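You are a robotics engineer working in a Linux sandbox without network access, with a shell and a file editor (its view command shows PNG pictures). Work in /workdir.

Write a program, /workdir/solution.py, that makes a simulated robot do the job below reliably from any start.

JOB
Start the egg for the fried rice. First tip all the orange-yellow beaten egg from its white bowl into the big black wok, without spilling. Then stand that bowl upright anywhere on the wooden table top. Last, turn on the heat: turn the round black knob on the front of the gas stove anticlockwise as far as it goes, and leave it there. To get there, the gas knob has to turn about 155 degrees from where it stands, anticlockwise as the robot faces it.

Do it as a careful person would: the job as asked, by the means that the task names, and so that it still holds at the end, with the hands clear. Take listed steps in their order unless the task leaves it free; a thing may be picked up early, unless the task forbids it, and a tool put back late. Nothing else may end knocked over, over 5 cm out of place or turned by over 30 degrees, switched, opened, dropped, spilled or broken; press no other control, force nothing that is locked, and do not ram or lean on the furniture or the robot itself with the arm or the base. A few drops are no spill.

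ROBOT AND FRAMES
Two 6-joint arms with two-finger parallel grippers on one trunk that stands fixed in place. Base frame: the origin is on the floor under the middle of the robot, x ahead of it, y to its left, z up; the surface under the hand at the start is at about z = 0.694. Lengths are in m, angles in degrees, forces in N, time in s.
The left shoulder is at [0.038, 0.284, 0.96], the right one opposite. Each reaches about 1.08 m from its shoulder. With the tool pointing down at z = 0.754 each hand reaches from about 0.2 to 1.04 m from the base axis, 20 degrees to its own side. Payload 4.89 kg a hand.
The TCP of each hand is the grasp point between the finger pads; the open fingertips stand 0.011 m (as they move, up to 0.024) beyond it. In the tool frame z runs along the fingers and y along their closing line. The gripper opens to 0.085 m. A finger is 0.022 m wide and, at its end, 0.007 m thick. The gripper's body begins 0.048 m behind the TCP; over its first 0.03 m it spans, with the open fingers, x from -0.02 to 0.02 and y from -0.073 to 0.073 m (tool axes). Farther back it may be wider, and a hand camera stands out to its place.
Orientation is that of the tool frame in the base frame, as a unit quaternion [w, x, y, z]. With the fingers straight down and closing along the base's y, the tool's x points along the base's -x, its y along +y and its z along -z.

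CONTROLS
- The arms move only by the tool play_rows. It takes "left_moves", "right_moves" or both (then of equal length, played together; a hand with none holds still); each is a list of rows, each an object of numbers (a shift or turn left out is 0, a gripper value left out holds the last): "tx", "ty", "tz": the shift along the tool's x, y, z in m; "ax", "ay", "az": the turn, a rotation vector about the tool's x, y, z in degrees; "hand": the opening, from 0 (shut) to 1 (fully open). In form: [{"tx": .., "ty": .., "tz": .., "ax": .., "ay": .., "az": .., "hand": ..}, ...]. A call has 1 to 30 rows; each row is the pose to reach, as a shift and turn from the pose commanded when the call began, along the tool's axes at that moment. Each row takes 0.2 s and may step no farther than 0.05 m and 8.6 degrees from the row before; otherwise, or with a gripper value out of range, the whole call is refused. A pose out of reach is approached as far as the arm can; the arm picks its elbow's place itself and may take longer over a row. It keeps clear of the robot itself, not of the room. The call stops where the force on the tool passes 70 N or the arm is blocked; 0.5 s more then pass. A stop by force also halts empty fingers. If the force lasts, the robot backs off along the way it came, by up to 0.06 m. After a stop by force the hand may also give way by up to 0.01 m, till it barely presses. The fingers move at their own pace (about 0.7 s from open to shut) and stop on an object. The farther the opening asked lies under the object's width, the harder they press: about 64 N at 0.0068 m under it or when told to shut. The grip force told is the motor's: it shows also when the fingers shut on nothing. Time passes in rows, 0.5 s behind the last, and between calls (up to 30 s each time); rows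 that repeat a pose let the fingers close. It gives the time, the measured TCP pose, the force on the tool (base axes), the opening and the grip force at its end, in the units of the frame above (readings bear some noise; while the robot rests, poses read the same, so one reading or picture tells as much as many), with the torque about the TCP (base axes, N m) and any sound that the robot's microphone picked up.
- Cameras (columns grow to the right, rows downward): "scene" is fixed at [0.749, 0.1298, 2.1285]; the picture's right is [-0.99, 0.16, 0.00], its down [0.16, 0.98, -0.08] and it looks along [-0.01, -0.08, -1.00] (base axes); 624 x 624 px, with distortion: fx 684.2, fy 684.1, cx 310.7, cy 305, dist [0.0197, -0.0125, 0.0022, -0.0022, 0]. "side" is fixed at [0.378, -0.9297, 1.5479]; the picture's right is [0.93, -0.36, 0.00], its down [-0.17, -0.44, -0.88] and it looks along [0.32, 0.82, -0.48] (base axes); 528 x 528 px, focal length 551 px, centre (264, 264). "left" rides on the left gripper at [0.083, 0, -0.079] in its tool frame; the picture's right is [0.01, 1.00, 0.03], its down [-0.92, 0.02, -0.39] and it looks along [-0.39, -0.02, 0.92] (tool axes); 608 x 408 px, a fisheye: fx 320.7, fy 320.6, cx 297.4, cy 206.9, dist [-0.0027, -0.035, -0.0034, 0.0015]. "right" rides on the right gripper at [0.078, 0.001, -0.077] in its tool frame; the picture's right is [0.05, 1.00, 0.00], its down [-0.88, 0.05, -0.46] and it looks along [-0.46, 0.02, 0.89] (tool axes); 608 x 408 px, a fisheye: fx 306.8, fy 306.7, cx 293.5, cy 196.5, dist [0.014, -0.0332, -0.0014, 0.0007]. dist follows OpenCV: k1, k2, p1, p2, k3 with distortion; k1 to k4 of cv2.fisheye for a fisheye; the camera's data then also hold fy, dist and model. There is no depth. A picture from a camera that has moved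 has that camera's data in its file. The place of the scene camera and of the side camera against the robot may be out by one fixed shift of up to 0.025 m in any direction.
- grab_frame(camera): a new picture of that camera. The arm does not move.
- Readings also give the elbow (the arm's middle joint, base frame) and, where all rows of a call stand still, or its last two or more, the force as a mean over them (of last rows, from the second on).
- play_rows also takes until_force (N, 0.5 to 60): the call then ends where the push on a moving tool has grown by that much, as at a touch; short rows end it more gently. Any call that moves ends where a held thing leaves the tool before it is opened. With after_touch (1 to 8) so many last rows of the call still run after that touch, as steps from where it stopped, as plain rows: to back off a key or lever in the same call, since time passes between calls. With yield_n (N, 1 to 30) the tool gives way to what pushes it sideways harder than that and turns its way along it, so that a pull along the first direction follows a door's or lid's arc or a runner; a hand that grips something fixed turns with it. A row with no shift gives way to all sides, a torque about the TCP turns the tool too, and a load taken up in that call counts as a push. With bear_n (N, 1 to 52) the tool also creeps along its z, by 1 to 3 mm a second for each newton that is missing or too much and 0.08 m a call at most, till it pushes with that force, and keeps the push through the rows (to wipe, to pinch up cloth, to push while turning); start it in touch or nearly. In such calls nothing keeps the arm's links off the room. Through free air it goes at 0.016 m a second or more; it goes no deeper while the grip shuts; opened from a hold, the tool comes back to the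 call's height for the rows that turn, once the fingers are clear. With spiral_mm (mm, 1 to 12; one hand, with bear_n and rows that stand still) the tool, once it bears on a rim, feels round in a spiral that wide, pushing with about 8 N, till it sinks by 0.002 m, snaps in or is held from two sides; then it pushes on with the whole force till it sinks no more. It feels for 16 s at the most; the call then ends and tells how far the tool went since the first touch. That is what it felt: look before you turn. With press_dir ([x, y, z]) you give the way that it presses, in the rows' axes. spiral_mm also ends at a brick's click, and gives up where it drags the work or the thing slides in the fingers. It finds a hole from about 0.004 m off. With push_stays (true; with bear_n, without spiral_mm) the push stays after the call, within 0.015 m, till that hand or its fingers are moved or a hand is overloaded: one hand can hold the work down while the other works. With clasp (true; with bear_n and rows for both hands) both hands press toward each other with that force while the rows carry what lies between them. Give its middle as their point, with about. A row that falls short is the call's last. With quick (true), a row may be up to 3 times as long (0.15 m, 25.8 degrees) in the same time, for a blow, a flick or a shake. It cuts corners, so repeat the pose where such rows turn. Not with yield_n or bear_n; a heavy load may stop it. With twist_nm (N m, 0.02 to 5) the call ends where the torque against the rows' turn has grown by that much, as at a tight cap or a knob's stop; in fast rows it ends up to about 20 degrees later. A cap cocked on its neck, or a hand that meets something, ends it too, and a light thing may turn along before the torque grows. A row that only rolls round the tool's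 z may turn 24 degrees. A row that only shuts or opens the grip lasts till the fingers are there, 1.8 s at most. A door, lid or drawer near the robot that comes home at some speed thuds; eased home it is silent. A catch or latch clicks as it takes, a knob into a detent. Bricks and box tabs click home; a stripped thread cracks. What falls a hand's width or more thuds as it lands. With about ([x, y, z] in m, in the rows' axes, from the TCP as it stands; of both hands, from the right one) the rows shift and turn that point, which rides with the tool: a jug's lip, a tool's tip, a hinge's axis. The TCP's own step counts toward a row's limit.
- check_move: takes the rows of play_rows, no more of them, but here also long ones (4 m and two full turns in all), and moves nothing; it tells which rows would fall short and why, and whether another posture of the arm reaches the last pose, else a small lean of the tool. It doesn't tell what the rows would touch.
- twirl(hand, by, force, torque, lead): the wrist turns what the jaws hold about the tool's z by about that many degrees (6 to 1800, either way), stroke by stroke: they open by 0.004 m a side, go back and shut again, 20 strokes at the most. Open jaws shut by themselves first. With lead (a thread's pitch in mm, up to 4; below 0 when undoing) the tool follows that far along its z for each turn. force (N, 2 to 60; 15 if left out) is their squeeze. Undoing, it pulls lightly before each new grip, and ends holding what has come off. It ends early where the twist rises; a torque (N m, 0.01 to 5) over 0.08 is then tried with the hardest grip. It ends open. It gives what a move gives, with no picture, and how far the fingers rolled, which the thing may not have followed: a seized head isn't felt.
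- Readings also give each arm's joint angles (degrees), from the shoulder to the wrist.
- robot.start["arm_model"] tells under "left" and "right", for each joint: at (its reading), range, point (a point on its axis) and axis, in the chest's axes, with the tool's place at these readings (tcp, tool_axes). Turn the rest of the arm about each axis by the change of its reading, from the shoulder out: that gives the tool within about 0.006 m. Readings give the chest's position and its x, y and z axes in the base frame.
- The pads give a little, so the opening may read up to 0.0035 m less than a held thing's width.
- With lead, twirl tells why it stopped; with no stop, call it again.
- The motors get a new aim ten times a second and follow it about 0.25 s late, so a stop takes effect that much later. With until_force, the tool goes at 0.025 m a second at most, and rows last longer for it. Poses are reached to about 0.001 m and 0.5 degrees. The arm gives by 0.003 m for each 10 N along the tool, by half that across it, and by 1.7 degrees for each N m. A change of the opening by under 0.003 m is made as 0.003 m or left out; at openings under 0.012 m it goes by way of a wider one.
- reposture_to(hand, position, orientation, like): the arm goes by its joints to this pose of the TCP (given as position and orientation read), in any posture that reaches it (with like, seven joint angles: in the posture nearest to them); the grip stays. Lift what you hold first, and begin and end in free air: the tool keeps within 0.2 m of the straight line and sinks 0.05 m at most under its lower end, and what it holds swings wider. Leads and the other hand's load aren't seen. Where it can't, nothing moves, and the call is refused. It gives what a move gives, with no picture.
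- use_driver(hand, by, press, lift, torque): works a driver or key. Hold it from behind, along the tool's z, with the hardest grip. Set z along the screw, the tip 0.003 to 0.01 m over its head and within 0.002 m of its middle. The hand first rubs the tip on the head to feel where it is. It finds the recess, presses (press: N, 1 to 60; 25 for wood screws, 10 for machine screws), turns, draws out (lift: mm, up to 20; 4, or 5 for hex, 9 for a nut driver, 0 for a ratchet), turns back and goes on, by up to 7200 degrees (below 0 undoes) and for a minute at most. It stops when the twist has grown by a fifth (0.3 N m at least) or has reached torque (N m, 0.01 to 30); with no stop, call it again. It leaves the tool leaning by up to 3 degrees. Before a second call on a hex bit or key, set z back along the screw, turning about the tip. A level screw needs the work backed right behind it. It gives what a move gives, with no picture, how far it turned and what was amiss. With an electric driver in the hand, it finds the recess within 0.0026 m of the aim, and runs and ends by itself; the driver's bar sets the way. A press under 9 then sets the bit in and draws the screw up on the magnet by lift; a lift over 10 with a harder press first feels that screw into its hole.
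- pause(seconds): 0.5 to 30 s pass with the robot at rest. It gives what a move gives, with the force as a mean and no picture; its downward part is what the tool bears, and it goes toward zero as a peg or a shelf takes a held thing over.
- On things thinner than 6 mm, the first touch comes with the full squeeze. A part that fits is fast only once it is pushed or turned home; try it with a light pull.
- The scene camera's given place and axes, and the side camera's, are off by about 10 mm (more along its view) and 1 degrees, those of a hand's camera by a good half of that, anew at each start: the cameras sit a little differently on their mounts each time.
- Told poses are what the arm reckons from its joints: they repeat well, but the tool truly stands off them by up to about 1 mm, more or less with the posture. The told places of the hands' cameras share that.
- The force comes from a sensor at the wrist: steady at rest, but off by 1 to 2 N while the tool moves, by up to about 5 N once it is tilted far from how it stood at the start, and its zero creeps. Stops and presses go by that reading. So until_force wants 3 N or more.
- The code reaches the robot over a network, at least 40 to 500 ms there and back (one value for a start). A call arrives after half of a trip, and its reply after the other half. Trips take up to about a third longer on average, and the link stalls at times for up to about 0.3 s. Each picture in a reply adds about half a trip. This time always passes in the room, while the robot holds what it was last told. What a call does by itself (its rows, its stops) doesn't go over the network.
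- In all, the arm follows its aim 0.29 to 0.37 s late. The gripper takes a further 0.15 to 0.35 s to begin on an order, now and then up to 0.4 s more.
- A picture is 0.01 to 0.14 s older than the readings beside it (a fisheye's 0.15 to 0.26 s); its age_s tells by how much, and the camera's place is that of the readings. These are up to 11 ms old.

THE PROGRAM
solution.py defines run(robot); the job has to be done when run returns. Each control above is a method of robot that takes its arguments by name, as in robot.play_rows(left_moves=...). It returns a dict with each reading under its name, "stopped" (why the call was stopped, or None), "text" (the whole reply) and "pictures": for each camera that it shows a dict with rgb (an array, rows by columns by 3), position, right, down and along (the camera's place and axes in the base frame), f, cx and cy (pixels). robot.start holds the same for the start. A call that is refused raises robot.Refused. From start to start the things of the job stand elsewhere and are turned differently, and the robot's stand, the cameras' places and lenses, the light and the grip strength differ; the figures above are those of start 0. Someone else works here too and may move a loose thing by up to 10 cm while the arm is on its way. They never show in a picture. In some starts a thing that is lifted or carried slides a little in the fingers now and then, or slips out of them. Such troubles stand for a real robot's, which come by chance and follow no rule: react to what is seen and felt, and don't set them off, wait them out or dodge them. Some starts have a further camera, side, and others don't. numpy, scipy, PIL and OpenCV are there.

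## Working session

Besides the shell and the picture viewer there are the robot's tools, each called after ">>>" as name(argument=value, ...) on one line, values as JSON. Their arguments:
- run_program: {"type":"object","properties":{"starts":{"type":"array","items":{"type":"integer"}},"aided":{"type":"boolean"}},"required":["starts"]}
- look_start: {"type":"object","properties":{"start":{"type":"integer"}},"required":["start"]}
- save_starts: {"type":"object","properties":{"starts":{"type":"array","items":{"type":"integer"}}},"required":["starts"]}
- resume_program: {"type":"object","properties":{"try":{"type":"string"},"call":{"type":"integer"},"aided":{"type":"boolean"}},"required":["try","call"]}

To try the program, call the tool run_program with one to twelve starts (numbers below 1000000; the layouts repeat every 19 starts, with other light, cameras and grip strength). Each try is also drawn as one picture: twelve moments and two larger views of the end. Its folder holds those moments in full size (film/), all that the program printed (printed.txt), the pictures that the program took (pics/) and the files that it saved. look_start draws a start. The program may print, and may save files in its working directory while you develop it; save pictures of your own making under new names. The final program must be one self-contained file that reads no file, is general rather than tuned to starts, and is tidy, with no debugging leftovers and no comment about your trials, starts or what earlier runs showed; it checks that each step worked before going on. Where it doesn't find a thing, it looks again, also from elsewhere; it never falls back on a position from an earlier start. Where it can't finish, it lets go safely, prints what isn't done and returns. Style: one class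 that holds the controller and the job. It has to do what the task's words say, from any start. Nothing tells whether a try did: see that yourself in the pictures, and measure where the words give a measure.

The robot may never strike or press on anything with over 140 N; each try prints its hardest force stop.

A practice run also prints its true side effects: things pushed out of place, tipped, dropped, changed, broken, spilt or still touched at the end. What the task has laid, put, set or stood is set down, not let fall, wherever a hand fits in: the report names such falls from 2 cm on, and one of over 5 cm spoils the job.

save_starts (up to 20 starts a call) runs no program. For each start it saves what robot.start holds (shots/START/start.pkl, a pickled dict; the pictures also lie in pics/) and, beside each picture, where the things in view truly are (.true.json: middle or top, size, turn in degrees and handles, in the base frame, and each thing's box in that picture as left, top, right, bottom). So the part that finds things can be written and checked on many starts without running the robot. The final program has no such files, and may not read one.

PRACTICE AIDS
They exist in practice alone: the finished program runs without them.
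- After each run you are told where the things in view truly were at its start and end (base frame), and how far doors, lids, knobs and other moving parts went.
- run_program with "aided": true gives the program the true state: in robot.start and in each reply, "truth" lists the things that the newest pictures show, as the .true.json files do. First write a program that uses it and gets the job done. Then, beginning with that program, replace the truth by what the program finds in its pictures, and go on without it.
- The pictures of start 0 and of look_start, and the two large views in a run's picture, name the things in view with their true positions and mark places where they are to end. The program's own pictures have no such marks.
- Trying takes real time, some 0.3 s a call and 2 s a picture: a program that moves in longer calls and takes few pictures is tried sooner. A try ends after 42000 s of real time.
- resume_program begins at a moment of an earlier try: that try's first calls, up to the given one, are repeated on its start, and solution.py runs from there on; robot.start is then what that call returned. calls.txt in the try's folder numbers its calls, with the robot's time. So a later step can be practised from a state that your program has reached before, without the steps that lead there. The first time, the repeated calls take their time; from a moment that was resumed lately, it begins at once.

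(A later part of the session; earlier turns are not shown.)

View /tmp/m.png

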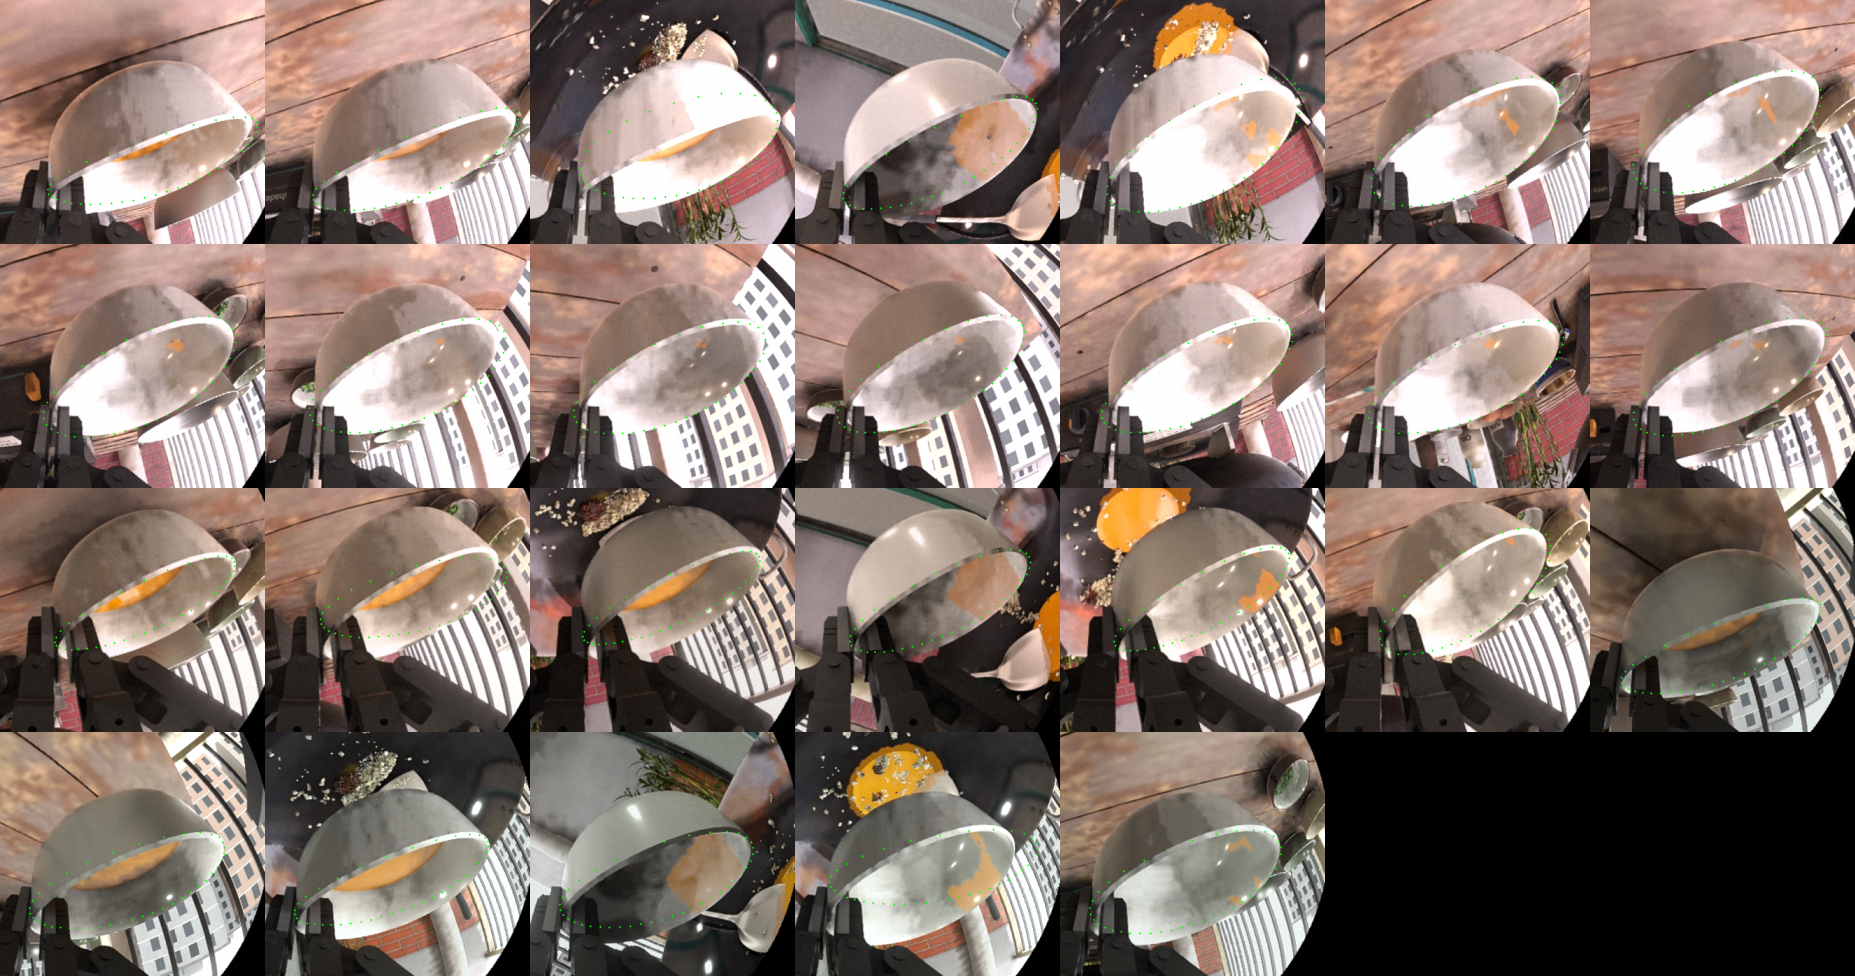

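```bash
cd /workdir/dev && wc -l src/*.py && cat src/00_head.py src/10_geom.py src/20_motion.py src/30_cam.py
```

```text
   68 src/00_head.py
  125 src/10_geom.py
  101 src/20_motion.py
  169 src/30_cam.py
  236 src/40_find.py
  143 src/50_plan.py
  271 src/60_job.py
 1113 total
"""Pour the beaten egg into the wok, stand the bowl on the table, turn the gas knob to its stop.

A pose is a pair (position, rotation matrix) in the base frame; most helpers also take stacks
of them. Lengths are in metres, angles in degrees.
"""
import itertools
from types import SimpleNamespace

import cv2
import numpy as np
from scipy import ndimage
from scipy.optimize import least_squares
from scipy.spatial import ConvexHull
from scipy.spatial.transform import Rotation, Slerp

AHEAD, LEFT, UP = np.eye(3)


class EggCook:
    """The controller and the job. A step that cannot be finished raises RuntimeError."""

    # The hand, in the tool frame.
    FULL_GAP = 0.085
    TIP_REACH = 0.024
    FINGER_HALF_WIDTH = 0.011
    CAMERA_PLACE = np.array([0.08, 0.0, -0.078])
    HAND_BALLS = np.array([[0.0, 0.045, -0.05, 0.022], [0.0, -0.045, -0.05, 0.022],
                           [0.0, 0.0, -0.1, 0.045], [0.0, 0.0, -0.16, 0.045],
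                           [-0.045, 0.0, -0.105, 0.03], [0.085, 0.0, -0.09, 0.026]])

    # Wished looks, as distance, yaw, slope and spin; and the cell of the table's chart.
    STOVE_LOOKS = ((0.42, -15, 28, -65), (0.40, 10, 33, 50), (0.36, 35, 48, 0))
    BOWL_LOOKS = ((0.30, -45, 32, 40), (0.26, 35, 25, 70), (0.24, 0, 4, -20))
    CHART_STEP = 0.004

    # The pinch on the bowl's rim, and the pour.
    WALL_THICKNESS = 0.004
    WALL_SLANT = 10.0
    PINCH_LEAN = 28.0
    PINCH_GAP = 0.03
    BITE_PER_RADIUS = 0.37
    POUR_TILTS = (0.0, 42.0, 67.0, 92.0, 125.0)
    DRAIN_TIME, DRIP_TIME = 6.0, 3.0
    SHAKE_STROKE = 0.025

    # The stove at size 1; its true size is measured.
    WOK_RADIUS, BOWL_RADIUS = 0.211, 0.057
    LABEL_SIZE = np.array([0.0415, 0.111])
    LABEL_HEIGHT = 0.0796
    LABEL_TO_KNOB = np.array([0.0525, 0.072, -0.0365])
    BAR_WIDTH, BAR_LENGTH, BAR_DEPTH = 0.008, 0.033, 0.014
    MARK_SIZE = np.array([0.003, 0.012])
    MARK_RADIUS = 0.0095
    KNOB_TRAVEL = 155.0
    KNOB_PITCH = 55.0

    def __init__(self, robot):
        self.robot = robot
        self.state = robot.start
        self.arms = {hand: self.arm_geometry(hand) for hand in ("left", "right")}
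        self.mounts = {camera: np.zeros(6) for camera in ("left", "right", "scene")}
        self.views = {camera: [self.view(robot.start, camera)] for camera in self.mounts}
        self.rest_height = min(self.pose(hand)[0][2] for hand in self.arms)
        self.table = self.chart = self.wok = self.stove = self.bowl = self.held = None
        self.hand = "left"
        self.bowl_places = []
        self.poured = False

    # ---------------------------------------------------------------- geometry

    @staticmethod
    def unit(vector):
        return vector / (np.linalg.norm(vector, axis=-1, keepdims=True) + 1e-12)

    @staticmethod
    def dot(a, b):
        return (a * b).sum(-1)

    @staticmethod
    def flat(vector):
        return vector * np.array([1.0, 1.0, 0.0])

    @staticmethod
    def heading(vector):
        return np.degrees(np.arctan2(vector[..., 1], vector[..., 0]))

    @staticmethod
    def wrap(angle):
        return (angle + 180.0) % 360.0 - 180.0

    @staticmethod
    def grid(*values):
        """Every combination of the values, as one flat array for each argument."""
        return [axis.ravel() for axis in np.meshgrid(*values, indexing="ij")]

    @staticmethod
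    def turn(axis, angle=1.0):
        """Rotation matrices of the rotation vectors axis * angle."""
        vector = np.asarray(angle, float)[..., None] * axis
        matrices = Rotation.from_rotvec(vector.reshape(-1, 3), degrees=True).as_matrix()
        return matrices.reshape(vector.shape + (3,))

    def frame(self, z, x):
        """The axes that have this z, and an x as near to the given one as can be."""
        z = self.unit(z)
        y = self.unit(np.cross(z, x))
        return np.stack([np.cross(y, z), y, z], -1)

    def arm_geometry(self, hand):
        model = self.robot.start["arm_model"][hand]
        point, axis = np.array(model["point"]), np.array(model["axis"])
        return SimpleNamespace(
            side=1.0 if hand == "left" else -1.0,
            base=point[0] + self.robot.start["chest position"],
            upper=np.linalg.norm(np.cross(point[3] - point[1], axis[1])),
            fore=np.linalg.norm(np.cross(point[4] - point[3], axis[1])),
            offset=(point[0] - point[5]) @ axis[1],
            link=abs((point[6] - point[5]) @ axis[5]),
            tool=abs((np.array(model["tcp"]) - point[5]) @ axis[6]),
            limits=np.delete(np.array(model["range"]), 2, axis=0))

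    def posture(self, hand, position, axes):
        """Closed-form inverse kinematics: the joint angles, and balls that cover the arm."""
        arm = self.arms[hand]
        along = axes[..., 2]
        wrist = position - arm.tool * along
        span = self.flat(wrist - arm.base)
        swivel = np.radians(self.heading(span)) + np.arcsin(
            np.clip(arm.offset / np.linalg.norm(span, axis=-1), -1, 1))
        out = np.stack([np.cos(swivel), np.sin(swivel), 0 * swivel], -1)
        across = np.cross(UP, out)
        link = self.unit(np.cross(along, across))
        knuckle = wrist - arm.link * link
        x, z = self.dot(knuckle - arm.base, out), (knuckle - arm.base)[..., 2]
        bend = np.arccos(np.clip(
            (x * x + z * z - arm.upper ** 2 - arm.fore ** 2) / (2 * arm.upper * arm.fore), -1, 1))
        lift = np.arctan2(x, z) - np.arctan2(arm.fore * np.sin(bend),
                                             arm.upper + arm.fore * np.cos(bend))
        pitch = lift + bend + np.arctan2(link[..., 2], self.dot(link, out))
        swing = np.arccos(np.clip(-arm.side * self.dot(along, across), -1, 1))
        roll = np.arctan2(self.dot(axes[..., 1], link), -self.dot(axes[..., 0], link))
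        joints = np.stack([-arm.side * swivel, lift, bend, pitch, swing, -arm.side * roll], -1)
        elbow = arm.base + arm.upper * (np.sin(lift)[..., None] * out
                                        + np.cos(lift)[..., None] * UP)
        motor = knuckle + 1.08 * arm.offset * across
        balls = [(wrist, 0.058), (knuckle, 0.058), (motor, 0.052), ((motor + elbow) / 2, 0.045),
                 (elbow, 0.065)]
        return np.degrees(joints), balls

    def table_axes(self):
        """Columns: out of the stove's front, along that front to the left, and up."""
        out = self.stove.out if self.stove else -AHEAD
        return np.column_stack([out, np.cross(out, UP), UP])

    def room(self, points):
        """Distance from points to the table, the wok, the stove, the robot's shelf and the sides.

        In the wok, only a funnel that clears the spatula is free. Walls and railings are not
        looked for: sideways, only the space that is spanned by the shelf, the wok's surroundings
        and the places where the bowl was seen counts as free.
        """
        height = points[..., 2]
        outline = [np.column_stack(self.grid((-0.45, 0.17), (-0.54, 0.54), (0.0,))),
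                   self.wok.centre + 2.1 * self.wok.radius * self.ring(16)]
        outline += [place + (self.bowl.radius + 0.02) * self.ring(16) for place in self.bowl_places]
        sides = ConvexHull(np.vstack(outline)[:, :2]).equations
        belly = np.linalg.norm(points - self.wok.centre - 0.4 * self.wok.radius * UP, axis=-1)
        inward = self.wok.radius - np.linalg.norm(self.flat(points - self.wok.centre), axis=-1)
        funnel = 0.86 * (height - self.wok.top) + 0.51 * inward
        gaps = [height - self.table,
                np.max([belly - 1.08 * self.wok.radius, height - self.wok.top, funnel], axis=0),
                np.maximum(points[..., 0] - 0.16, height - self.arms["left"].base[2] - 0.07),
                -(points[..., :2] @ sides[:, :2].T + sides[:, 2]).max(-1)]
        if self.stove:
            out, left, up = np.moveaxis((points - self.stove.label) @ self.table_axes(), -1, 0)
            gaps.append(np.max([out - 0.036 * self.stove.size,
                                np.abs(left) - 0.125 * self.stove.size, up], axis=0))
        return np.min(gaps, axis=0)

    def margin(self, hand, position, axes):
        """How safe poses are: the least gap to the room, or to a joint's end at 2 mm a degree."""
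        joints, balls = self.posture(hand, position, axes)
        low, high = self.arms[hand].limits.T.copy()
        low[2], high[2], low[4], high[4] = 10.0, 162.0, 12.0, 168.0
        gaps = [0.002 * np.minimum(joints - low, high - joints).min(-1)]
        gaps += [centre[..., 2] - radius - self.table - 0.03 for centre, radius in balls]
        balls += [(position + axes @ ball[:3], ball[3]) for ball in self.HAND_BALLS]
        gaps += [self.room(centre) - radius for centre, radius in balls]
        idle, idle_axes = self.pose("right" if hand == "left" else "left")
        gaps += [np.linalg.norm(centre - idle + back * idle_axes[:, 2], axis=-1) - radius - 0.11
                 for centre, radius in balls for back in (0.06, 0.24)]
        return np.min(gaps, axis=0)

    # ---------------------------------------------------------------- motion

    def pose(self, hand):
        w, x, y, z = self.state[hand + "_orientation"]
        return (np.array(self.state[hand + "_position"]),
                Rotation.from_quat([x, y, z, w]).as_matrix())

    def gap(self, hand):
        return self.state[hand + "_finger_gap"]

    def force(self, hand):
        return np.array(self.state[hand + "_wrist_force"])

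    def wait(self, seconds):
        self.state = self.robot.pause(seconds=seconds)

    def set_gap(self, hand, gap):
        self.state = self.robot.play_rows(**{hand + "_moves": [{"hand": gap / self.FULL_GAP}] * 3})

    @staticmethod
    def route(poses, speed=1.0, spin=200.0):
        """The time that a path through poses takes, and its poses as a function of 0 to 1."""
        points = np.array([pose[0] for pose in poses])
        turns = Rotation.from_matrix([pose[1] for pose in poses])
        legs = np.maximum(np.linalg.norm(np.diff(points, axis=0), axis=1) / speed,
                          np.degrees((turns[1:] * turns[:-1].inv()).magnitude()) / spin)
        times = np.r_[0.0, np.cumsum(legs + 1e-6)]
        knots = times / times[-1]

        def poses_at(shares):
            places = np.column_stack([np.interp(shares, knots, column) for column in points.T])
            return places, Slerp(knots, turns)(np.clip(shares, 0, 1)).as_matrix()
        return times[-1], poses_at

    def play(self, hand, poses, speed=0.24, spin=41.0, gap=None, **stops):
        """Move through poses, easing in and out of each call. Returns why it stopped, or None."""
        seconds, poses_at = self.route([self.pose(hand), *poses], speed, spin)
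        calls = int(np.ceil(seconds / 0.2 / 28))
        pace = np.convolve(np.ones(int(np.ceil(seconds / 0.2 / calls))), np.ones(3))
        for call in range(calls):
            position, axes = self.pose(hand)
            places, turns = poses_at((call + np.cumsum(pace) / pace.sum()) / calls)
            steps = np.hstack([(places - position) @ axes,
                               Rotation.from_matrix(axes.T @ turns).as_rotvec(degrees=True)])
            grip = {} if gap is None else {"hand": gap / self.FULL_GAP}
            rows = [dict(zip(("tx", "ty", "tz", "ax", "ay", "az"), step.tolist()), **grip)
                    for step in steps]
            self.state = self.robot.play_rows(**{hand + "_moves": rows}, **stops)
            if self.state["stopped"]:
                return self.state["stopped"]
            if np.linalg.norm(self.pose(hand)[0] - places[-1]) > 0.012:
                return "the hand fell short of its aim"
        return None

    def move(self, hand, poses, **options):
        """Play a path that has to be free."""
        stopped = self.play(hand, poses, **options)
        if stopped:
            raise RuntimeError(f"the {hand} arm did not get through: {stopped}")

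    def path_margin(self, hand, poses):
        return self.margin(hand, *self.route(poses)[1](np.linspace(0, 1, 60))).min()

    def rest_pose(self, hand):
        return (np.array([0.33, 0.31 * self.arms[hand].side, self.rest_height]),
                self.frame(-UP, -AHEAD))

    def travel(self, hand, goal, gap=None):
        """Take the empty hand to a pose: straight, or by the shortest detour that is safe."""
        start = self.pose(hand)
        middle, axes = (part[0] for part in self.route([start, goal])[1]([0.5]))
        shifts = np.column_stack(self.grid((0, -0.08, 0.08), (0, -0.1, 0.1), (0, 0.08, 0.2)))
        paths = [[(middle + shift, via), goal] for via in (axes, self.rest_pose(hand)[1])
                 for shift in sorted(shifts, key=np.linalg.norm)]
        enough = min(0.025, self.margin(hand, *start), self.margin(hand, *goal)) - 0.005
        path = max(paths, key=lambda poses: min(enough, self.path_margin(hand, [start, *poses])))
        if self.path_margin(hand, [start, *path]) < min(0.0, enough):
            raise RuntimeError(f"the {hand} arm has no free way")
        self.move(hand, path, gap=gap)

    def park(self, hand):
        self.travel(hand, self.rest_pose(hand))

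    def viewpoint(self, hand, target, distance, heading, slope, spin):
        """The safe pose nearest to a wished look at the target.

        The line of sight runs along the heading, slope degrees off straight down, and the hand
        is turned about it by spin.
        """
        sight = self.turn(UP, heading) @ self.turn(LEFT, -slope) @ -UP
        axes = self.turn(-sight, spin) @ self.frame(sight, -AHEAD) @ self.turn(LEFT, 14.0)
        changes = np.column_stack(self.grid(*[np.arange(-48.0, 49.0, 8.0)] * 3))
        axes = self.turn(changes) @ axes
        places = target - axes @ (self.CAMERA_PLACE + distance * self.turn(LEFT, -14.0) @ UP)
        margins = np.minimum(self.margin(hand, places, axes), self.room(places) - 0.03)
        best = np.argmax(1e4 * np.minimum(margins, 0.03)
                         - np.linalg.norm(changes * [1, 1, 0.4], axis=1))
        if margins[best] < 0.005:
            raise RuntimeError("there is no safe place to look from")
        return places[best], axes[best]

    # ---------------------------------------------------------------- cameras

    def view(self, reply, camera):
        """A reply's picture, with the state of the hand that carries its camera."""
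        view = dict(reply["pictures"][camera], camera=camera)
        if camera in self.arms:
            view.update(tool=self.pose(camera), gap=self.gap(camera))
        return view

    def snap(self, camera):
        return self.view(self.robot.grab_frame(camera=camera), camera)

    def look(self, hand, goal, gap=None):
        """Go to a pose, let the arm settle, and take a picture."""
        self.travel(hand, goal, gap)
        self.wait(0.5)
        self.views[hand].append(self.snap(hand))
        return self.views[hand][-1]

    def eye(self, view, mount=None):
        """A picture's camera pose, corrected for how the camera sits on its mount."""
        mount = self.mounts[view["camera"]] if mount is None else mount
        axes = self.frame(view["along"], view["right"])
        return view["position"] + axes @ mount[:3], axes @ self.turn(mount[3:])

    def project(self, view, points):
        place, axes = self.eye(view)
        x, y, z = np.moveaxis((points - place) @ axes, -1, 0)
        k = view.get("dist", np.zeros(5))
        if view.get("model") == "fisheye":
            radius = np.hypot(x, y) + 1e-9
            angle = np.minimum(np.arctan2(radius, z), 1.4)
            gain = angle * np.polyval([k[3], k[2], k[1], k[0], 1.0], angle ** 2) / radius
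            x, y = x * gain, y * gain
        else:
            depth = np.maximum(z, 0.7 * np.hypot(x, y))
            x, y = x / depth, y / depth
            square = x * x + y * y
            gain = np.polyval([k[4], k[1], k[0], 1.0], square) + 2 * k[2] * y + 2 * k[3] * x
            x, y = x * gain + k[3] * square, y * gain + k[2] * square
        return view["cx"] + view["f"] * x, view["cy"] + view.get("fy", view["f"]) * y

    def sample(self, view, image, points):
        """An image's values where a two-dimensional array of points is seen."""
        columns, rows = self.project(view, points)
        return cv2.remap(image, columns.astype(np.float32), rows.astype(np.float32),
                         cv2.INTER_LINEAR, borderMode=cv2.BORDER_REPLICATE)

    def visible(self, view, points):
        """Which points lie in the picture, and not behind the camera's own fingers."""
        columns, rows = self.project(view, points)
        height, width = view["rgb"].shape[:2]
        seen = (columns > 2) & (columns < width - 3) & (rows > 2) & (rows < height - 3)
        if view["camera"] in self.arms:
            seen &= np.hypot(columns - view["cx"], rows - view["cy"]) < 0.95 * view["f"]
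            place, (tcp, axes) = self.eye(view)[0], view["tool"]
            origin, (x, y, z) = (place - tcp) @ axes, np.moveaxis((points - place) @ axes, -1, 0)
            length = (0.016 - origin[0]) / np.minimum(x, -1e-9)
            aside, along = np.abs(origin[1] + length * y), origin[2] + length * z
            half_gap = view["gap"] / 2
            seen &= ((along > 0.03 - 0.3 * half_gap) | (aside > half_gap + 0.03 - along)
                     | (aside < 0.7 * half_gap - 0.006))
        return seen

    def sheet(self, level, step):
        """A level grid of points over all the work place: rows along x, columns along y."""
        x, y = np.arange(0.22, 1.07, step), np.arange(-0.65, 0.7, step)
        return np.column_stack(self.grid(x, y, (level,))).reshape(len(x), len(y), 3)

    @staticmethod
    def lab(view):
        return cv2.cvtColor(view["rgb"].astype(np.float32) / 255, cv2.COLOR_RGB2Lab)

    def features(self, view):
        """Keypoints of a picture laid onto the table: their rays in camera axes, and their looks."""
        if "features" not in view:
            place, axes = self.eye(view)
            level = self.table or self.rest_height - 0.52
            step = np.clip((place[2] - level) / view["f"], 0.0013, 0.0022)
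            points = self.sheet(level, step)
            grey = cv2.cvtColor(self.sample(view, view["rgb"], points), cv2.COLOR_RGB2GRAY)
            seen = self.visible(view, points) & (self.unit(place - points)[..., 2] > 0.45)
            grey = cv2.convertScaleAbs(grey, alpha=130 / max(20, np.median(grey[seen])))
            mask = cv2.erode(seen.astype(np.uint8), np.ones((9, 9)))
            keys, looks = cv2.SIFT_create(2500, 3, 0.012, 6).detectAndCompute(grey, mask)
            cells = np.array([key.pt[::-1] + (0.0,) for key in keys]).reshape(-1, 3)
            view["features"] = self.unit(points[0, 0] + step * cells - place) @ axes, looks
        return view["features"]

    def matches(self, first, second):
        """Rays of like keypoints in two pictures that nearly meet, and the heights where they do."""
        (rays_a, looks_a), (rays_b, looks_b) = self.features(first), self.features(second)
        if min(len(rays_a), len(rays_b)) < 2:
            return rays_a[:0], rays_b[:0], np.zeros(0)
        pairs = np.array([(best.queryIdx, best.trainIdx)
                          for best, other in cv2.BFMatcher().knnMatch(looks_a, looks_b, k=2)
                          if best.distance < 0.8 * other.distance], int).reshape(-1, 2)
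        rays_a, rays_b = rays_a[pairs[:, 0]], rays_b[pairs[:, 1]]
        (place_a, axes_a), (place_b, axes_b) = self.eye(first), self.eye(second)
        a, b, base = rays_a @ axes_a.T, rays_b @ axes_b.T, place_b - place_a
        normal = np.cross(a, b)
        depth = self.dot(np.cross(base, b), normal) / (self.dot(normal, normal) + 1e-12)
        near = np.abs(self.unit(normal) @ base) < 0.07
        return rays_a[near], rays_b[near], (place_a[2] + depth * a[:, 2])[near]

    def on_level(self, view, rays, level, mount=None):
        """Where rays in camera axes meet a level."""
        place, axes = self.eye(view, mount)
        rays = rays @ axes.T
        return place + rays * ((level - place[2]) / rays[:, 2:])

    def guess_table(self, views):
        """The table is at the height where most keypoints of the pictures lie."""
        heights = np.concatenate([self.matches(*pair)[2]
                                  for pair in itertools.combinations(views, 2)])
        levels = self.rest_height - np.arange(0.25, 0.8, 0.002)
        votes = np.exp(-((heights[:, None] - levels) / 0.015) ** 2).sum(0)
        if votes.max() > 8:
            self.table = levels[np.argmax(votes)]
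        return votes.max() > 8

    def calibrate(self, hand):
        """Fit the hand camera's mount and the table's height, so that its pictures agree."""
        pairs = [(a, b, *self.matches(a, b)[:2])
                 for a, b in itertools.combinations(self.views[hand][:9], 2)]
        spread = np.array([0.004, 0.004, 0.009, 0.5, 0.5, 0.5, 0.03])

        def misses(values, pairs):
            mount, level = (values * spread)[:6], self.table + values[6] * spread[6]
            return [(self.on_level(a, rays_a, level, mount)
                     - self.on_level(b, rays_b, level, mount))[:, :2]
                    for a, b, rays_a, rays_b in pairs]

        def residuals(values, pairs, scale):
            return np.r_[np.concatenate(misses(values, pairs)).ravel() / scale, 0.5 * values]

        values = np.r_[self.mounts[hand], 0.0] / spread
        for gate in (0.05, 0.012, 0.004, 0.002):
            near = [np.linalg.norm(miss, axis=1) < gate for miss in misses(values, pairs)]
            kept = [(a, b, rays_a[keep], rays_b[keep])
                    for (a, b, rays_a, rays_b), keep in zip(pairs, near)]
            values = least_squares(residuals, values, loss="cauchy", args=(kept, gate / 4)).x
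        if sum(keep.sum() for keep in near) < 60:
            return False
        self.mounts[hand] = (values * spread)[:6]
        self.table += values[6] * spread[6]
        return True

    def calibrate_scene(self, hand):
        """Fit the scene camera's mount to what the calibrated hand camera saw of the table."""
        scene = self.views["scene"][-1]
        found = [(view, *self.matches(scene, view)[:2]) for view in self.views[hand]]
        rays = np.concatenate([rays for _, rays, _ in found])
        marks = np.concatenate([self.on_level(view, rays, self.table) for view, _, rays in found])
        spread = np.array([0.015, 0.015, 0.02, 1.0, 1.0, 1.0])

        def misses(values):
            return (self.on_level(scene, rays, self.table, values * spread) - marks)[:, :2]

        def residuals(values, keep, scale):
            return np.r_[misses(values)[keep].ravel() / scale, values]

        values = np.zeros(6)
        for gate in (0.1, 0.03, 0.012, 0.006):
            keep = np.linalg.norm(misses(values), axis=1) < gate
            values = least_squares(residuals, values, loss="soft_l1", args=(keep, gate / 6)).x
        if keep.sum() >= 20:
            self.mounts["scene"] = values * spread
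```

```bash
cd /workdir/dev && cat src/40_find.py
```

```text
    # ---------------------------------------------------------------- finding things

    def ring(self, count):
        return self.turn(UP, np.arange(count) * 360.0 / count) @ AHEAD

    @staticmethod
    def climb(worth, guess, spread, rounds=10, count=300):
        """Cross-entropy search for the values that are worth most; worth takes rows of values."""
        random = np.random.default_rng(0)
        guess, spread = np.array(guess, float), np.array(spread, float)
        mean, scatter = np.zeros(len(guess)), np.eye(len(guess))
        for _ in range(rounds):
            tries = random.multivariate_normal(mean, scatter, count)
            best = tries[np.argsort(-worth(guess + spread * tries))[:count // 12]]
            mean, scatter = best.mean(0), 0.3 * scatter + 0.7 * np.cov(best.T)
        return guess + spread * mean, worth(guess + spread * mean[None])[0]

    def shade(self, view, blur=0.7):
        """The logarithm of a picture's whiteness, which shows edges alike in any light."""
        return cv2.GaussianBlur(np.log(view["rgb"].min(2).astype(np.float32) + 15), (0, 0), blur)

    def contrast(self, views, images, light, dark, scale):
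        """For each row of point pairs, how much the light ones outshine the dark: up to 1."""
        total, count = 0.0, 0.0
        for view, image in zip(views, images):
            step = self.sample(view, image, light) - self.sample(view, image, dark)
            seen = self.visible(view, dark)
            total = total + (np.tanh(step / scale).clip(-0.2) * seen).sum(1)
            count = count + seen.sum(1) + 0.3 * (~seen).sum(1)
        return total / count

    def find_wok(self, views):
        """The wok is the big round edge that is dark inside; its rim is about a radius high."""
        shades = [self.shade(view, 1.2) for view in views]

        def worth(values, band):
            centres = np.column_stack([values[:, :2], self.table + 1.05 * values[:, 2]])
            inner, outer = (centres[:, None] + (values[:, 2, None, None] + shift) * self.ring(48)
                            for shift in (-band, band))
            return self.contrast(views, shades, outer, inner, 0.6)

        tries = np.column_stack(self.grid(np.arange(0.5, 1.25, 0.015), np.arange(-0.6, 0.6, 0.015),
                                          np.arange(0.18, 0.28, 0.02)))
        guess = tries[np.argmax(worth(tries, 0.02))]
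        (x, y, radius), score = self.climb(lambda values: worth(values, 0.01), guess, [0.01] * 3)
        if score > 0.35:
            self.wok = SimpleNamespace(centre=np.array([x, y, self.table + 1.05 * radius]),
                                       radius=radius, top=self.table + 1.21 * radius)
        return score > 0.35

    def oblong(self, centres, axes, sizes, band):
        """Rows of points just inside and just outside the edges of oblongs."""
        marks = np.linspace(-0.9, 0.9, 14)
        border = np.array([(end, mark) for end in (-1, 1) for mark in marks]
                          + [(mark, end) for end in (-1, 1) for mark in 0.7 * marks])
        edge = np.reshape(sizes, (-1, 1, 2)) * border / 2
        return [centres[:, None] + (edge + shift * np.trunc(border)) @ axes.swapaxes(1, 2)
                for shift in (-band, band)]

    def find_stove(self, views):
        """The stove's place, heading and size, from the white label on its lid, before the wok."""
        shades = [self.shade(view) for view in views]

        def worth(values, band):
            inner, outer = self.oblong(values[:, :3], self.turn(UP, values[:, 3])[..., :2],
                                       values[:, 4:] * self.LABEL_SIZE, band)
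            return self.contrast(views, shades, inner, outer, 1.2)

        size = self.wok.radius / self.WOK_RADIUS
        heading, out, aside = self.grid(self.heading(-self.wok.centre) + np.arange(-72, 73, 4.0),
                                        np.arange(0.14, 0.25, 0.005), np.arange(-0.06, 0.061, 0.008))
        places = self.flat(self.wok.centre) + self.table * UP + size * np.einsum(
            "nij,jn->ni", self.turn(UP, heading), [out, aside, 0 * out + self.LABEL_HEIGHT])
        tries = np.column_stack([places, heading, 0 * out + size])
        values = tries[np.argmax(worth(tries, 0.006))]
        for band in (0.005, 0.003, 0.0015):
            values, score = self.climb(lambda values: worth(values, band), values,
                                       band * np.array([1, 1, 1, 800, 8]))
        if score > 0.2:
            label, axes, size = values[:3], self.turn(UP, values[3]), values[4]
            self.stove = SimpleNamespace(label=label, out=axes[:, 0], size=size,
                                         knob=label + size * axes @ self.LABEL_TO_KNOB)
        return score > 0.2

    def fit_pointer(self, view):
        """Find the knob's orange mark: the middle of the knob's front, its angle, and a score.

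        The angle counts anticlockwise from straight up.
        """
        yellows = [cv2.GaussianBlur(self.lab(view)[..., 2], (0, 0), 0.7)]
        face, size = self.table_axes()[:, 1:], self.stove.size

        def worth(values, band):
            axes = self.turn(self.stove.out, values[:, 2]) @ face
            marks = self.stove.knob + values[:, :2] @ face.T + size * self.MARK_RADIUS * axes[..., 1]
            inner, outer = self.oblong(marks, axes, size * self.MARK_SIZE, band)
            return self.contrast([view], yellows, inner, outer, 25.0)

        shifts = np.linspace(-0.007, 0.007, 15)
        tries = np.column_stack(self.grid(shifts, shifts, np.arange(-30.0, 211.0, 10.0)))
        values = tries[np.argmax(worth(tries, 0.0015))]
        for band in (0.0015, 0.001):
            values, score = self.climb(lambda values: worth(values, band), values,
                                       band * np.array([1, 1, 4000]))
        return self.stove.knob + face @ values[:2], values[2], score

    def rim_contrast(self, views, shades, centres, axes, radii, band):
        """How well circles fit the outer edge of the bowl's white rim."""
        spokes = self.ring(60) @ np.swapaxes(axes, -1, -2)
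        inner, outer = (centres[:, None] + (np.reshape(radii, (-1, 1, 1)) + shift) * spokes
                        for shift in (-band, band))
        return self.contrast(views, shades, inner, outer, 0.35)

    def fit_rim(self, views, centre, radius, reach, sized=False):
        """Find an upright bowl's rim within reach of a guess: its middle, radius and score.

        A bowl that is already sized keeps its radius and height.
        """
        def worth(values, band):
            return self.rim_contrast(views, shades, values[:, :3], np.eye(3), values[:, 3], band)

        shades = [self.shade(view, 1.5) for view in views]
        shifts = np.arange(-reach, reach + 1e-4, 0.004)
        tries = np.r_[centre, radius] + np.column_stack(self.grid(shifts, shifts, (0,), (0,)))
        values = tries[np.argmax(worth(tries, 0.004))]
        free = np.array([1, 1, 0, 0] if sized else [1, 1, 1.5, 0.7])
        for band, blur in ((0.002, 1.2), (0.001, 0.7)):
            shades = [self.shade(view, blur) for view in views]
            values, score = self.climb(lambda values: worth(values, band), values, band * free)
        return values[:3], values[3], score

    def fit_held(self, view):
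        """How the bowl sits in the fingers: its middle and axis in the tool frame, and a score.

        It may have swung about the pads, sagged, or slid. Its rim and its belly, which is close
        to a ball, are laid onto the picture's edges.
        """
        shade = self.shade(view, 1.0)
        (place, axes), eye, radius = view["tool"], self.eye(view)[0], self.bowl.radius
        hinges = np.array([LEFT, np.cross(LEFT, self.held.axis), self.held.axis])

        def sitting(values):
            turns = self.turn(values[:, :3] @ hinges)
            axis = turns @ self.held.axis
            return turns @ self.held.centre + values[:, 3:] * axis, axis

        def edges(sights, band):
            across = band * self.unit(np.cross(np.gradient(sights, axis=1), sights))
            left, middle, right = (self.sample(view, shade, eye + sights + side * across)
                                   for side in (-1, 0, 1))
            steps = ndimage.uniform_filter1d([left - middle, middle - right], 5)
            return (np.tanh(np.abs(steps).sum(0) / 0.2) * self.visible(view, eye + sights)).mean(1)

        def worth(values, band):
            centre, axis = (part @ axes.T for part in sitting(values))
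            middle = place + centre - eye
            rim = radius * self.ring(48) @ self.frame(axis, middle).swapaxes(1, 2)
            spread = 0.96 / np.sqrt(np.maximum(1 - radius ** 2 / self.dot(middle, middle), 0.1))
            belly = radius * self.ring(48)[15:34] @ self.frame(middle, axis).swapaxes(1, 2)
            belly = spread[:, None, None] * belly - 0.1 * radius * axis[:, None]
            openness = np.clip(-self.dot(self.unit(middle), axis) / 0.2, 0.5, 1)
            return (0.6 * openness * edges(middle[:, None] + rim, band)
                    + 0.4 * edges(middle[:, None] + belly, band + 0.0005))

        tries = np.column_stack(self.grid(np.arange(-24, 25, 3.0), np.arange(-12, 13, 3.0), (-3, 0, 3),
                                          np.arange(-0.021, 0.007, 0.003)))
        values = tries[np.argmax(worth(tries, 0.002))]
        values, score = self.climb(lambda values: worth(values, 0.0012), values, [2, 2, 2, 0.002])
        self.dbg = values, worth(0 * values[None], 0.0012)
        return *(part[0] for part in sitting(values[None])), score

    def egg_share(self, view):
        """How much of the standing bowl's bottom is covered with egg, in a picture from above."""
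        spokes = self.bowl.radius * self.ring(36)
        rim = self.sample(view, self.lab(view), self.bowl.centre + 0.93 * spokes[None])
        disc = (self.bowl.centre - 0.7 * self.bowl.height * UP
                + 0.5 * np.sqrt(np.linspace(0.02, 1, 20))[:, None, None] * spokes)
        light, red, yellow = (self.sample(view, self.lab(view), disc) - np.median(rim[0], axis=0)).T
        return np.mean((yellow + 2 * red > 38) & (light > -40))

    def find_egg(self, views):
        """Likely places of the egg, the best first: bright, even, orange-yellow discs."""
        points = self.sheet(self.table + 0.035, 0.005)
        disc = cv2.getStructuringElement(cv2.MORPH_ELLIPSE, (7, 7))
        wide = cv2.getStructuringElement(cv2.MORPH_ELLIPSE, (31, 31))
        total, count = 0.0, 0.5
        for view in views:
            light, red, yellow = np.moveaxis(self.sample(view, self.lab(view), points), -1, 0)
            orange = yellow + np.minimum(0, 2 * red) - np.maximum(0, red - 0.6 * yellow)
            orange = cv2.GaussianBlur(orange, (0, 0), 0.7)
            ground = cv2.morphologyEx(cv2.medianBlur(orange, 5), cv2.MORPH_OPEN, wide)
            lead = np.clip(cv2.erode(orange, disc) - ground, 0, 45)
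            bright = cv2.erode(light, disc) / (cv2.dilate(light, disc) + 1)
            seen = self.visible(view, points)
            total = total + cv2.dilate(np.sqrt(lead) * bright * seen, np.ones((9, 9)))
            count = count + seen
        score = cv2.GaussianBlur(total / np.maximum(count, 2.0), (0, 0), 4) ** 2
        peaks = (score == ndimage.maximum_filter(score, 21)) & (score > 3)
        self.dbg = np.sort(score[peaks])[::-1][:3]
        return points[peaks][np.argsort(-score[peaks])][:3]

    def chart_table(self, views):
        """Map how crowded each place is, and how far the bare wood reaches around it.

        Bare wood has no strong edges, and looks alike from all sides when laid onto the table.
        """
        points = self.sheet(self.table, self.CHART_STEP)
        layers = []
        for view in views:
            sight = self.unit(self.eye(view)[0] - points)
            seen = ndimage.minimum_filter(self.visible(view, points) & (sight[..., 2] > 0.45), 11)
            image = self.sample(view, cv2.GaussianBlur(view["rgb"], (0, 0), 1), points)
            image = cv2.medianBlur(np.log(image.astype(np.float32) + 15), 3)
            grain = cv2.GaussianBlur(image, (0, 0), 1) - cv2.GaussianBlur(image, (0, 0), 4)
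            layers.append(SimpleNamespace(sight=sight, seen=seen, grain=grain))
        level = np.zeros(points.shape[:2], bool)
        for a, b in itertools.combinations(layers, 2):
            unlike, whole = (cv2.GaussianBlur(energy.sum(2), (0, 0), 3)
                             for energy in ((a.grain - b.grain) ** 2, a.grain ** 2 + b.grain ** 2))
            level |= a.seen & b.seen & (self.dot(a.sight, b.sight) < 0.955) & (unlike < 0.3 * whole)
        edges = np.ma.median(np.ma.array(
            [cv2.GaussianBlur((layer.grain ** 2).sum(2), (0, 0), 1.5) for layer in layers],
            mask=[~layer.seen for layer in layers]), axis=0).filled(0.0)
        apart = np.linalg.norm(self.flat(points - self.bowl.home), axis=-1) - self.bowl.radius
        own = apart < 0.03
        busy = ndimage.binary_opening(edges > 9 * np.median(edges[level]), np.ones((3, 3))) & ~own
        top = ndimage.grey_closing(ndimage.binary_opening(level, np.ones((9, 9))), 51, mode="constant")
        bare = ndimage.binary_closing(level | own & top | (apart < 0.008), np.ones((7, 7))) & ~busy
        self.chart = SimpleNamespace(points=points, busy=ndimage.gaussian_filter(1.0 * busy, 5),
                                     clear=self.CHART_STEP * ndimage.distance_transform_edt(bare))

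    def crowding(self, points):
        """How much of the table under these points is taken up by other things: 0 to 1."""
        cells = (points - self.chart.points[0, 0])[:, :2] / self.CHART_STEP
        return ndimage.map_coordinates(self.chart.busy, cells.T, order=1, mode="nearest")
```

```bash
cd /workdir/dev && cat src/50_plan.py
```

```text
    # ---------------------------------------------------------------- plans

    def pinch_pose(self, bearing):
        """The pose that pinches the bowl's wall at this bearing, the hand leaning along the rim."""
        radial = self.turn(UP, bearing) @ AHEAD
        tangent = self.arms[self.hand].side * np.cross(UP, radial)
        axes = (self.turn(np.cross(UP, radial), self.WALL_SLANT)
                @ self.turn(np.cross(tangent, UP), self.PINCH_LEAN)
                @ self.frame(0 * radial - UP, -tangent))
        sine, cosine = np.sin(np.radians(self.PINCH_LEAN)), np.cos(np.radians(self.PINCH_LEAN))
        inside = (self.BITE_PER_RADIUS * self.bowl.radius - self.FINGER_HALF_WIDTH * sine) / cosine
        rim = self.bowl.centre + (self.bowl.radius - self.WALL_THICKNESS / 2) * radial
        return rim - inside * sine / 2 * tangent + (inside - self.TIP_REACH) * axes[..., 2], axes

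    def plan_pinch(self):
        """Choose the bearing that leaves room to the arm and the outer finger."""
        bearings = np.arange(-180.0, 180.0, 5.0)
        places, axes = self.pinch_pose(bearings)
        finger = places + 0.02 * self.turn(UP, bearings) @ AHEAD
        margins = np.min([self.margin(self.hand, places + lift * UP, axes)
                          for lift in (0.0, 0.05, 0.1)] + [self.room(finger) - 0.012], axis=0)
        roll = np.abs(self.posture(self.hand, places, axes)[0][:, 5])
        crowding = self.crowding(finger) + self.crowding(places + axes @ self.CAMERA_PLACE)
        best = np.argmax(2e4 * np.minimum(margins, 0.025) - roll - 150 * crowding)
        if margins[best] < 0.0:
            raise RuntimeError("the bowl's rim cannot be reached safely")
        return bearings[best]

    def carry_pose(self, centre, heading):
        """The pose that holds the bowl level, its rim's middle here, the wrist to this heading."""
        axes = self.turn(UP, heading) @ self.frame(self.held.axis, -UP).T
        return centre - axes @ self.held.centre, axes

    def bowl_in(self, pose):
        """Where a pose has the held bowl's middle, and the heading of the wrist from it."""
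        return pose[0] + pose[1] @ self.held.centre, self.heading(-pose[1][:, 2])

    def pour_poses(self, plans, tilts):
        """For each plan, the poses that tip the bowl about a point of its lip, and that lip's way.

        A plan holds the wrist's heading at the outset, the lip's bearing from it, how far the bowl
        swivels while it tips, and for some tilts how far the lip is short of the wok's middle and
        how high it is over the wok's rim.
        """
        heading, bearing, swivel = plans[:, :3].T[..., None]
        bowl_axes = (self.turn(UP, heading + bearing + swivel * tilts / self.POUR_TILTS[-1])
                     @ self.turn(LEFT, tilts))
        axes = bowl_axes @ self.carry_pose(UP, -bearing)[1]
        blend = np.array([np.interp(tilts, self.POUR_TILTS, row) for row in np.eye(5)])
        short = plans[:, [3, 3, 4, 5, 6]] @ blend
        height = plans[:, 7:] @ blend[1:] + (self.bowl.height + 0.03) * blend[0]
        homeward = self.unit(self.flat(self.arms[self.hand].base - self.wok.centre))
        lip = self.wok.centre + short[..., None] * homeward + height[..., None] * UP
        return lip - self.bowl.radius * bowl_axes[..., 0] - axes @ self.held.centre, axes, lip

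    def plan_pour(self):
        """Choose a safe pour that is low and central while the egg runs, so that it cannot slosh."""
        tilts = np.linspace(0, self.POUR_TILTS[-1], 16)
        flow = 0.1 + np.exp(-((tilts - 55) / 25) ** 2)

        def worth(plans):
            places, axes, lip = self.pour_poses(plans, tilts)
            under = self.room(places + axes @ self.held.centre) - self.bowl.radius
            margins = np.minimum(self.margin(self.hand, places, axes), under + 0.005).min(1)
            jumps = np.abs(np.diff(self.posture(self.hand, places, axes)[0], axis=1)).max((1, 2))
            splash = lip[..., 2] + 1.5 * np.linalg.norm(self.flat(lip - self.wok.centre), axis=-1)
            return (3e4 * np.minimum(margins, 0.018) - 2e3 * splash @ flow / flow.sum()
                    - 3 * jumps - 0.2 * np.abs(plans[:, 2]))

        homeward = self.heading(self.arms[self.hand].base - self.wok.centre)
        plain = self.grid(homeward + np.arange(-75, 76, 25.0), np.arange(140, 281, 20.0),
                          np.arange(-120, 121, 30.0), (0.04, 0.1), (0.06,))
        plans = np.repeat(np.column_stack(plain), (1, 1, 1, 4, 4), axis=1)
        plan = plans[np.argmax(worth(plans))]
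        for _ in range(3):
            plan = self.climb(worth, plan, np.repeat((10, 0.015, 0.025), (3, 4, 4)), 8)[0]
        if self.margin(self.hand, *self.pour_poses(plan[None], tilts)[:2]).min() < 0.005:
            raise RuntimeError("the arm cannot tip the bowl over the wok")
        return plan

    def plan_carry(self, low, high):
        """The safest way for the level bowl from a pose over the table to one over the wok."""
        (start, first), (end, last) = self.bowl_in(low), self.bowl_in(high)
        away = self.flat(start - self.wok.centre)
        away *= max(1.0, (self.wok.radius + 2 * self.bowl.radius) / np.linalg.norm(away))
        homeward = self.unit(self.flat(self.arms[self.hand].base - start))
        shares = np.linspace(0, 1, 41)
        paths = []
        for swing, early, back, aside in itertools.product(
                self.wrap(last - first) + np.array([0, -360, 360]), (0.5, 0.0, 1.0),
                (0.0, 0.05), (0, 20, -20, 40)):
            stage = self.flat(self.wok.centre) + self.turn(UP, aside) @ away + back * homeward
            corners = np.column_stack([[start, stage + end[2] * UP, end],
                                       first + swing * np.array([0, early, 1])])
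            steps = np.column_stack([np.interp(shares, (0, 0.5, 1), part) for part in corners.T])
            poses = self.carry_pose(steps[:, :3], steps[:, 3])
            margin = min(self.margin(self.hand, *poses).min(), 0.02,
                         self.room(steps[:20, :3]).min() - self.bowl.radius)
            jump = np.abs(np.diff(self.posture(self.hand, *poses)[0], axis=0)).max()
            paths.append((margin - 1e-4 * jump - 1e-4 * len(paths), list(zip(*poses))))
        worth, path = max(paths, key=lambda entry: entry[0])
        if worth < -0.012:
            raise RuntimeError("there is no free way between the table and the wok")
        return path

    def plan_stand(self):
        """The pose that stands the bowl on bare wood, out of the way of the hand at the knob."""
        points = self.chart.points.reshape(-1, 3) + self.bowl.height * UP
        worth = (np.minimum(self.chart.clear.ravel() - self.bowl.radius, 0.035)
                 + 0.3 * np.minimum(np.abs((points - self.stove.knob) @ self.table_axes()[:, 1]), 0.25)
                 - 0.05 * np.linalg.norm(points - self.bowl.home, axis=1))
        spots, headings = self.grid(np.argsort(-worth)[:600:12], np.arange(-180.0, 180.0, 15.0))
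        places, axes = self.carry_pose(points[spots], headings)
        margins = np.min([self.margin(self.hand, places + lift * UP, axes)
                          for lift in (0.0, 0.05, 0.1)], axis=0)
        roll = np.abs(self.posture(self.hand, places, axes)[0][:, 5])
        crowding = self.crowding(places) + self.crowding(places + axes @ self.CAMERA_PLACE)
        best = np.argmax(2e4 * np.minimum(margins, 0.025) + 5e3 * worth[spots] - roll - 150 * crowding)
        if self.chart.clear.flat[spots[best]] < self.bowl.radius:
            raise RuntimeError("there is no bare place on the table")
        return places[best], axes[best]

    def knob_pose(self, roll, back=0.0):
        """The pose that has the fingertips' corners beside the knob's bar.

        The knob is too low for a level hand, so the hand slopes down to it and rolls on a cone
        about the knob's axis.
        """
        out, pitch = self.stove.out, np.radians(self.KNOB_PITCH)
        axes = self.frame(-np.cos(pitch) * out - np.sin(pitch) * UP, out)
        corner = axes @ np.array([-self.FINGER_HALF_WIDTH, 0.0, self.TIP_REACH])
        aim = (back + 0.003 - self.BAR_DEPTH * self.stove.size) * out - 0.0015 * UP
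        rolled = self.turn(out, roll)
        return self.stove.knob + rolled @ (aim - corner), rolled @ axes

    def plan_knob(self):
        """Choose the hand, and the roll at which the quarter turn that suits it best begins."""
        def worth(choice):
            hand, first = choice
            margin = self.margin(hand, *self.knob_pose(first + np.linspace(0, 90, 10))).min()
            return min(margin, 0.012) - 1e-4 * abs(first + 45) + 0.005 * (hand != self.hand)
        return max(itertools.product(self.arms, (-55, -50, -45, -40, -35)), key=worth)
```

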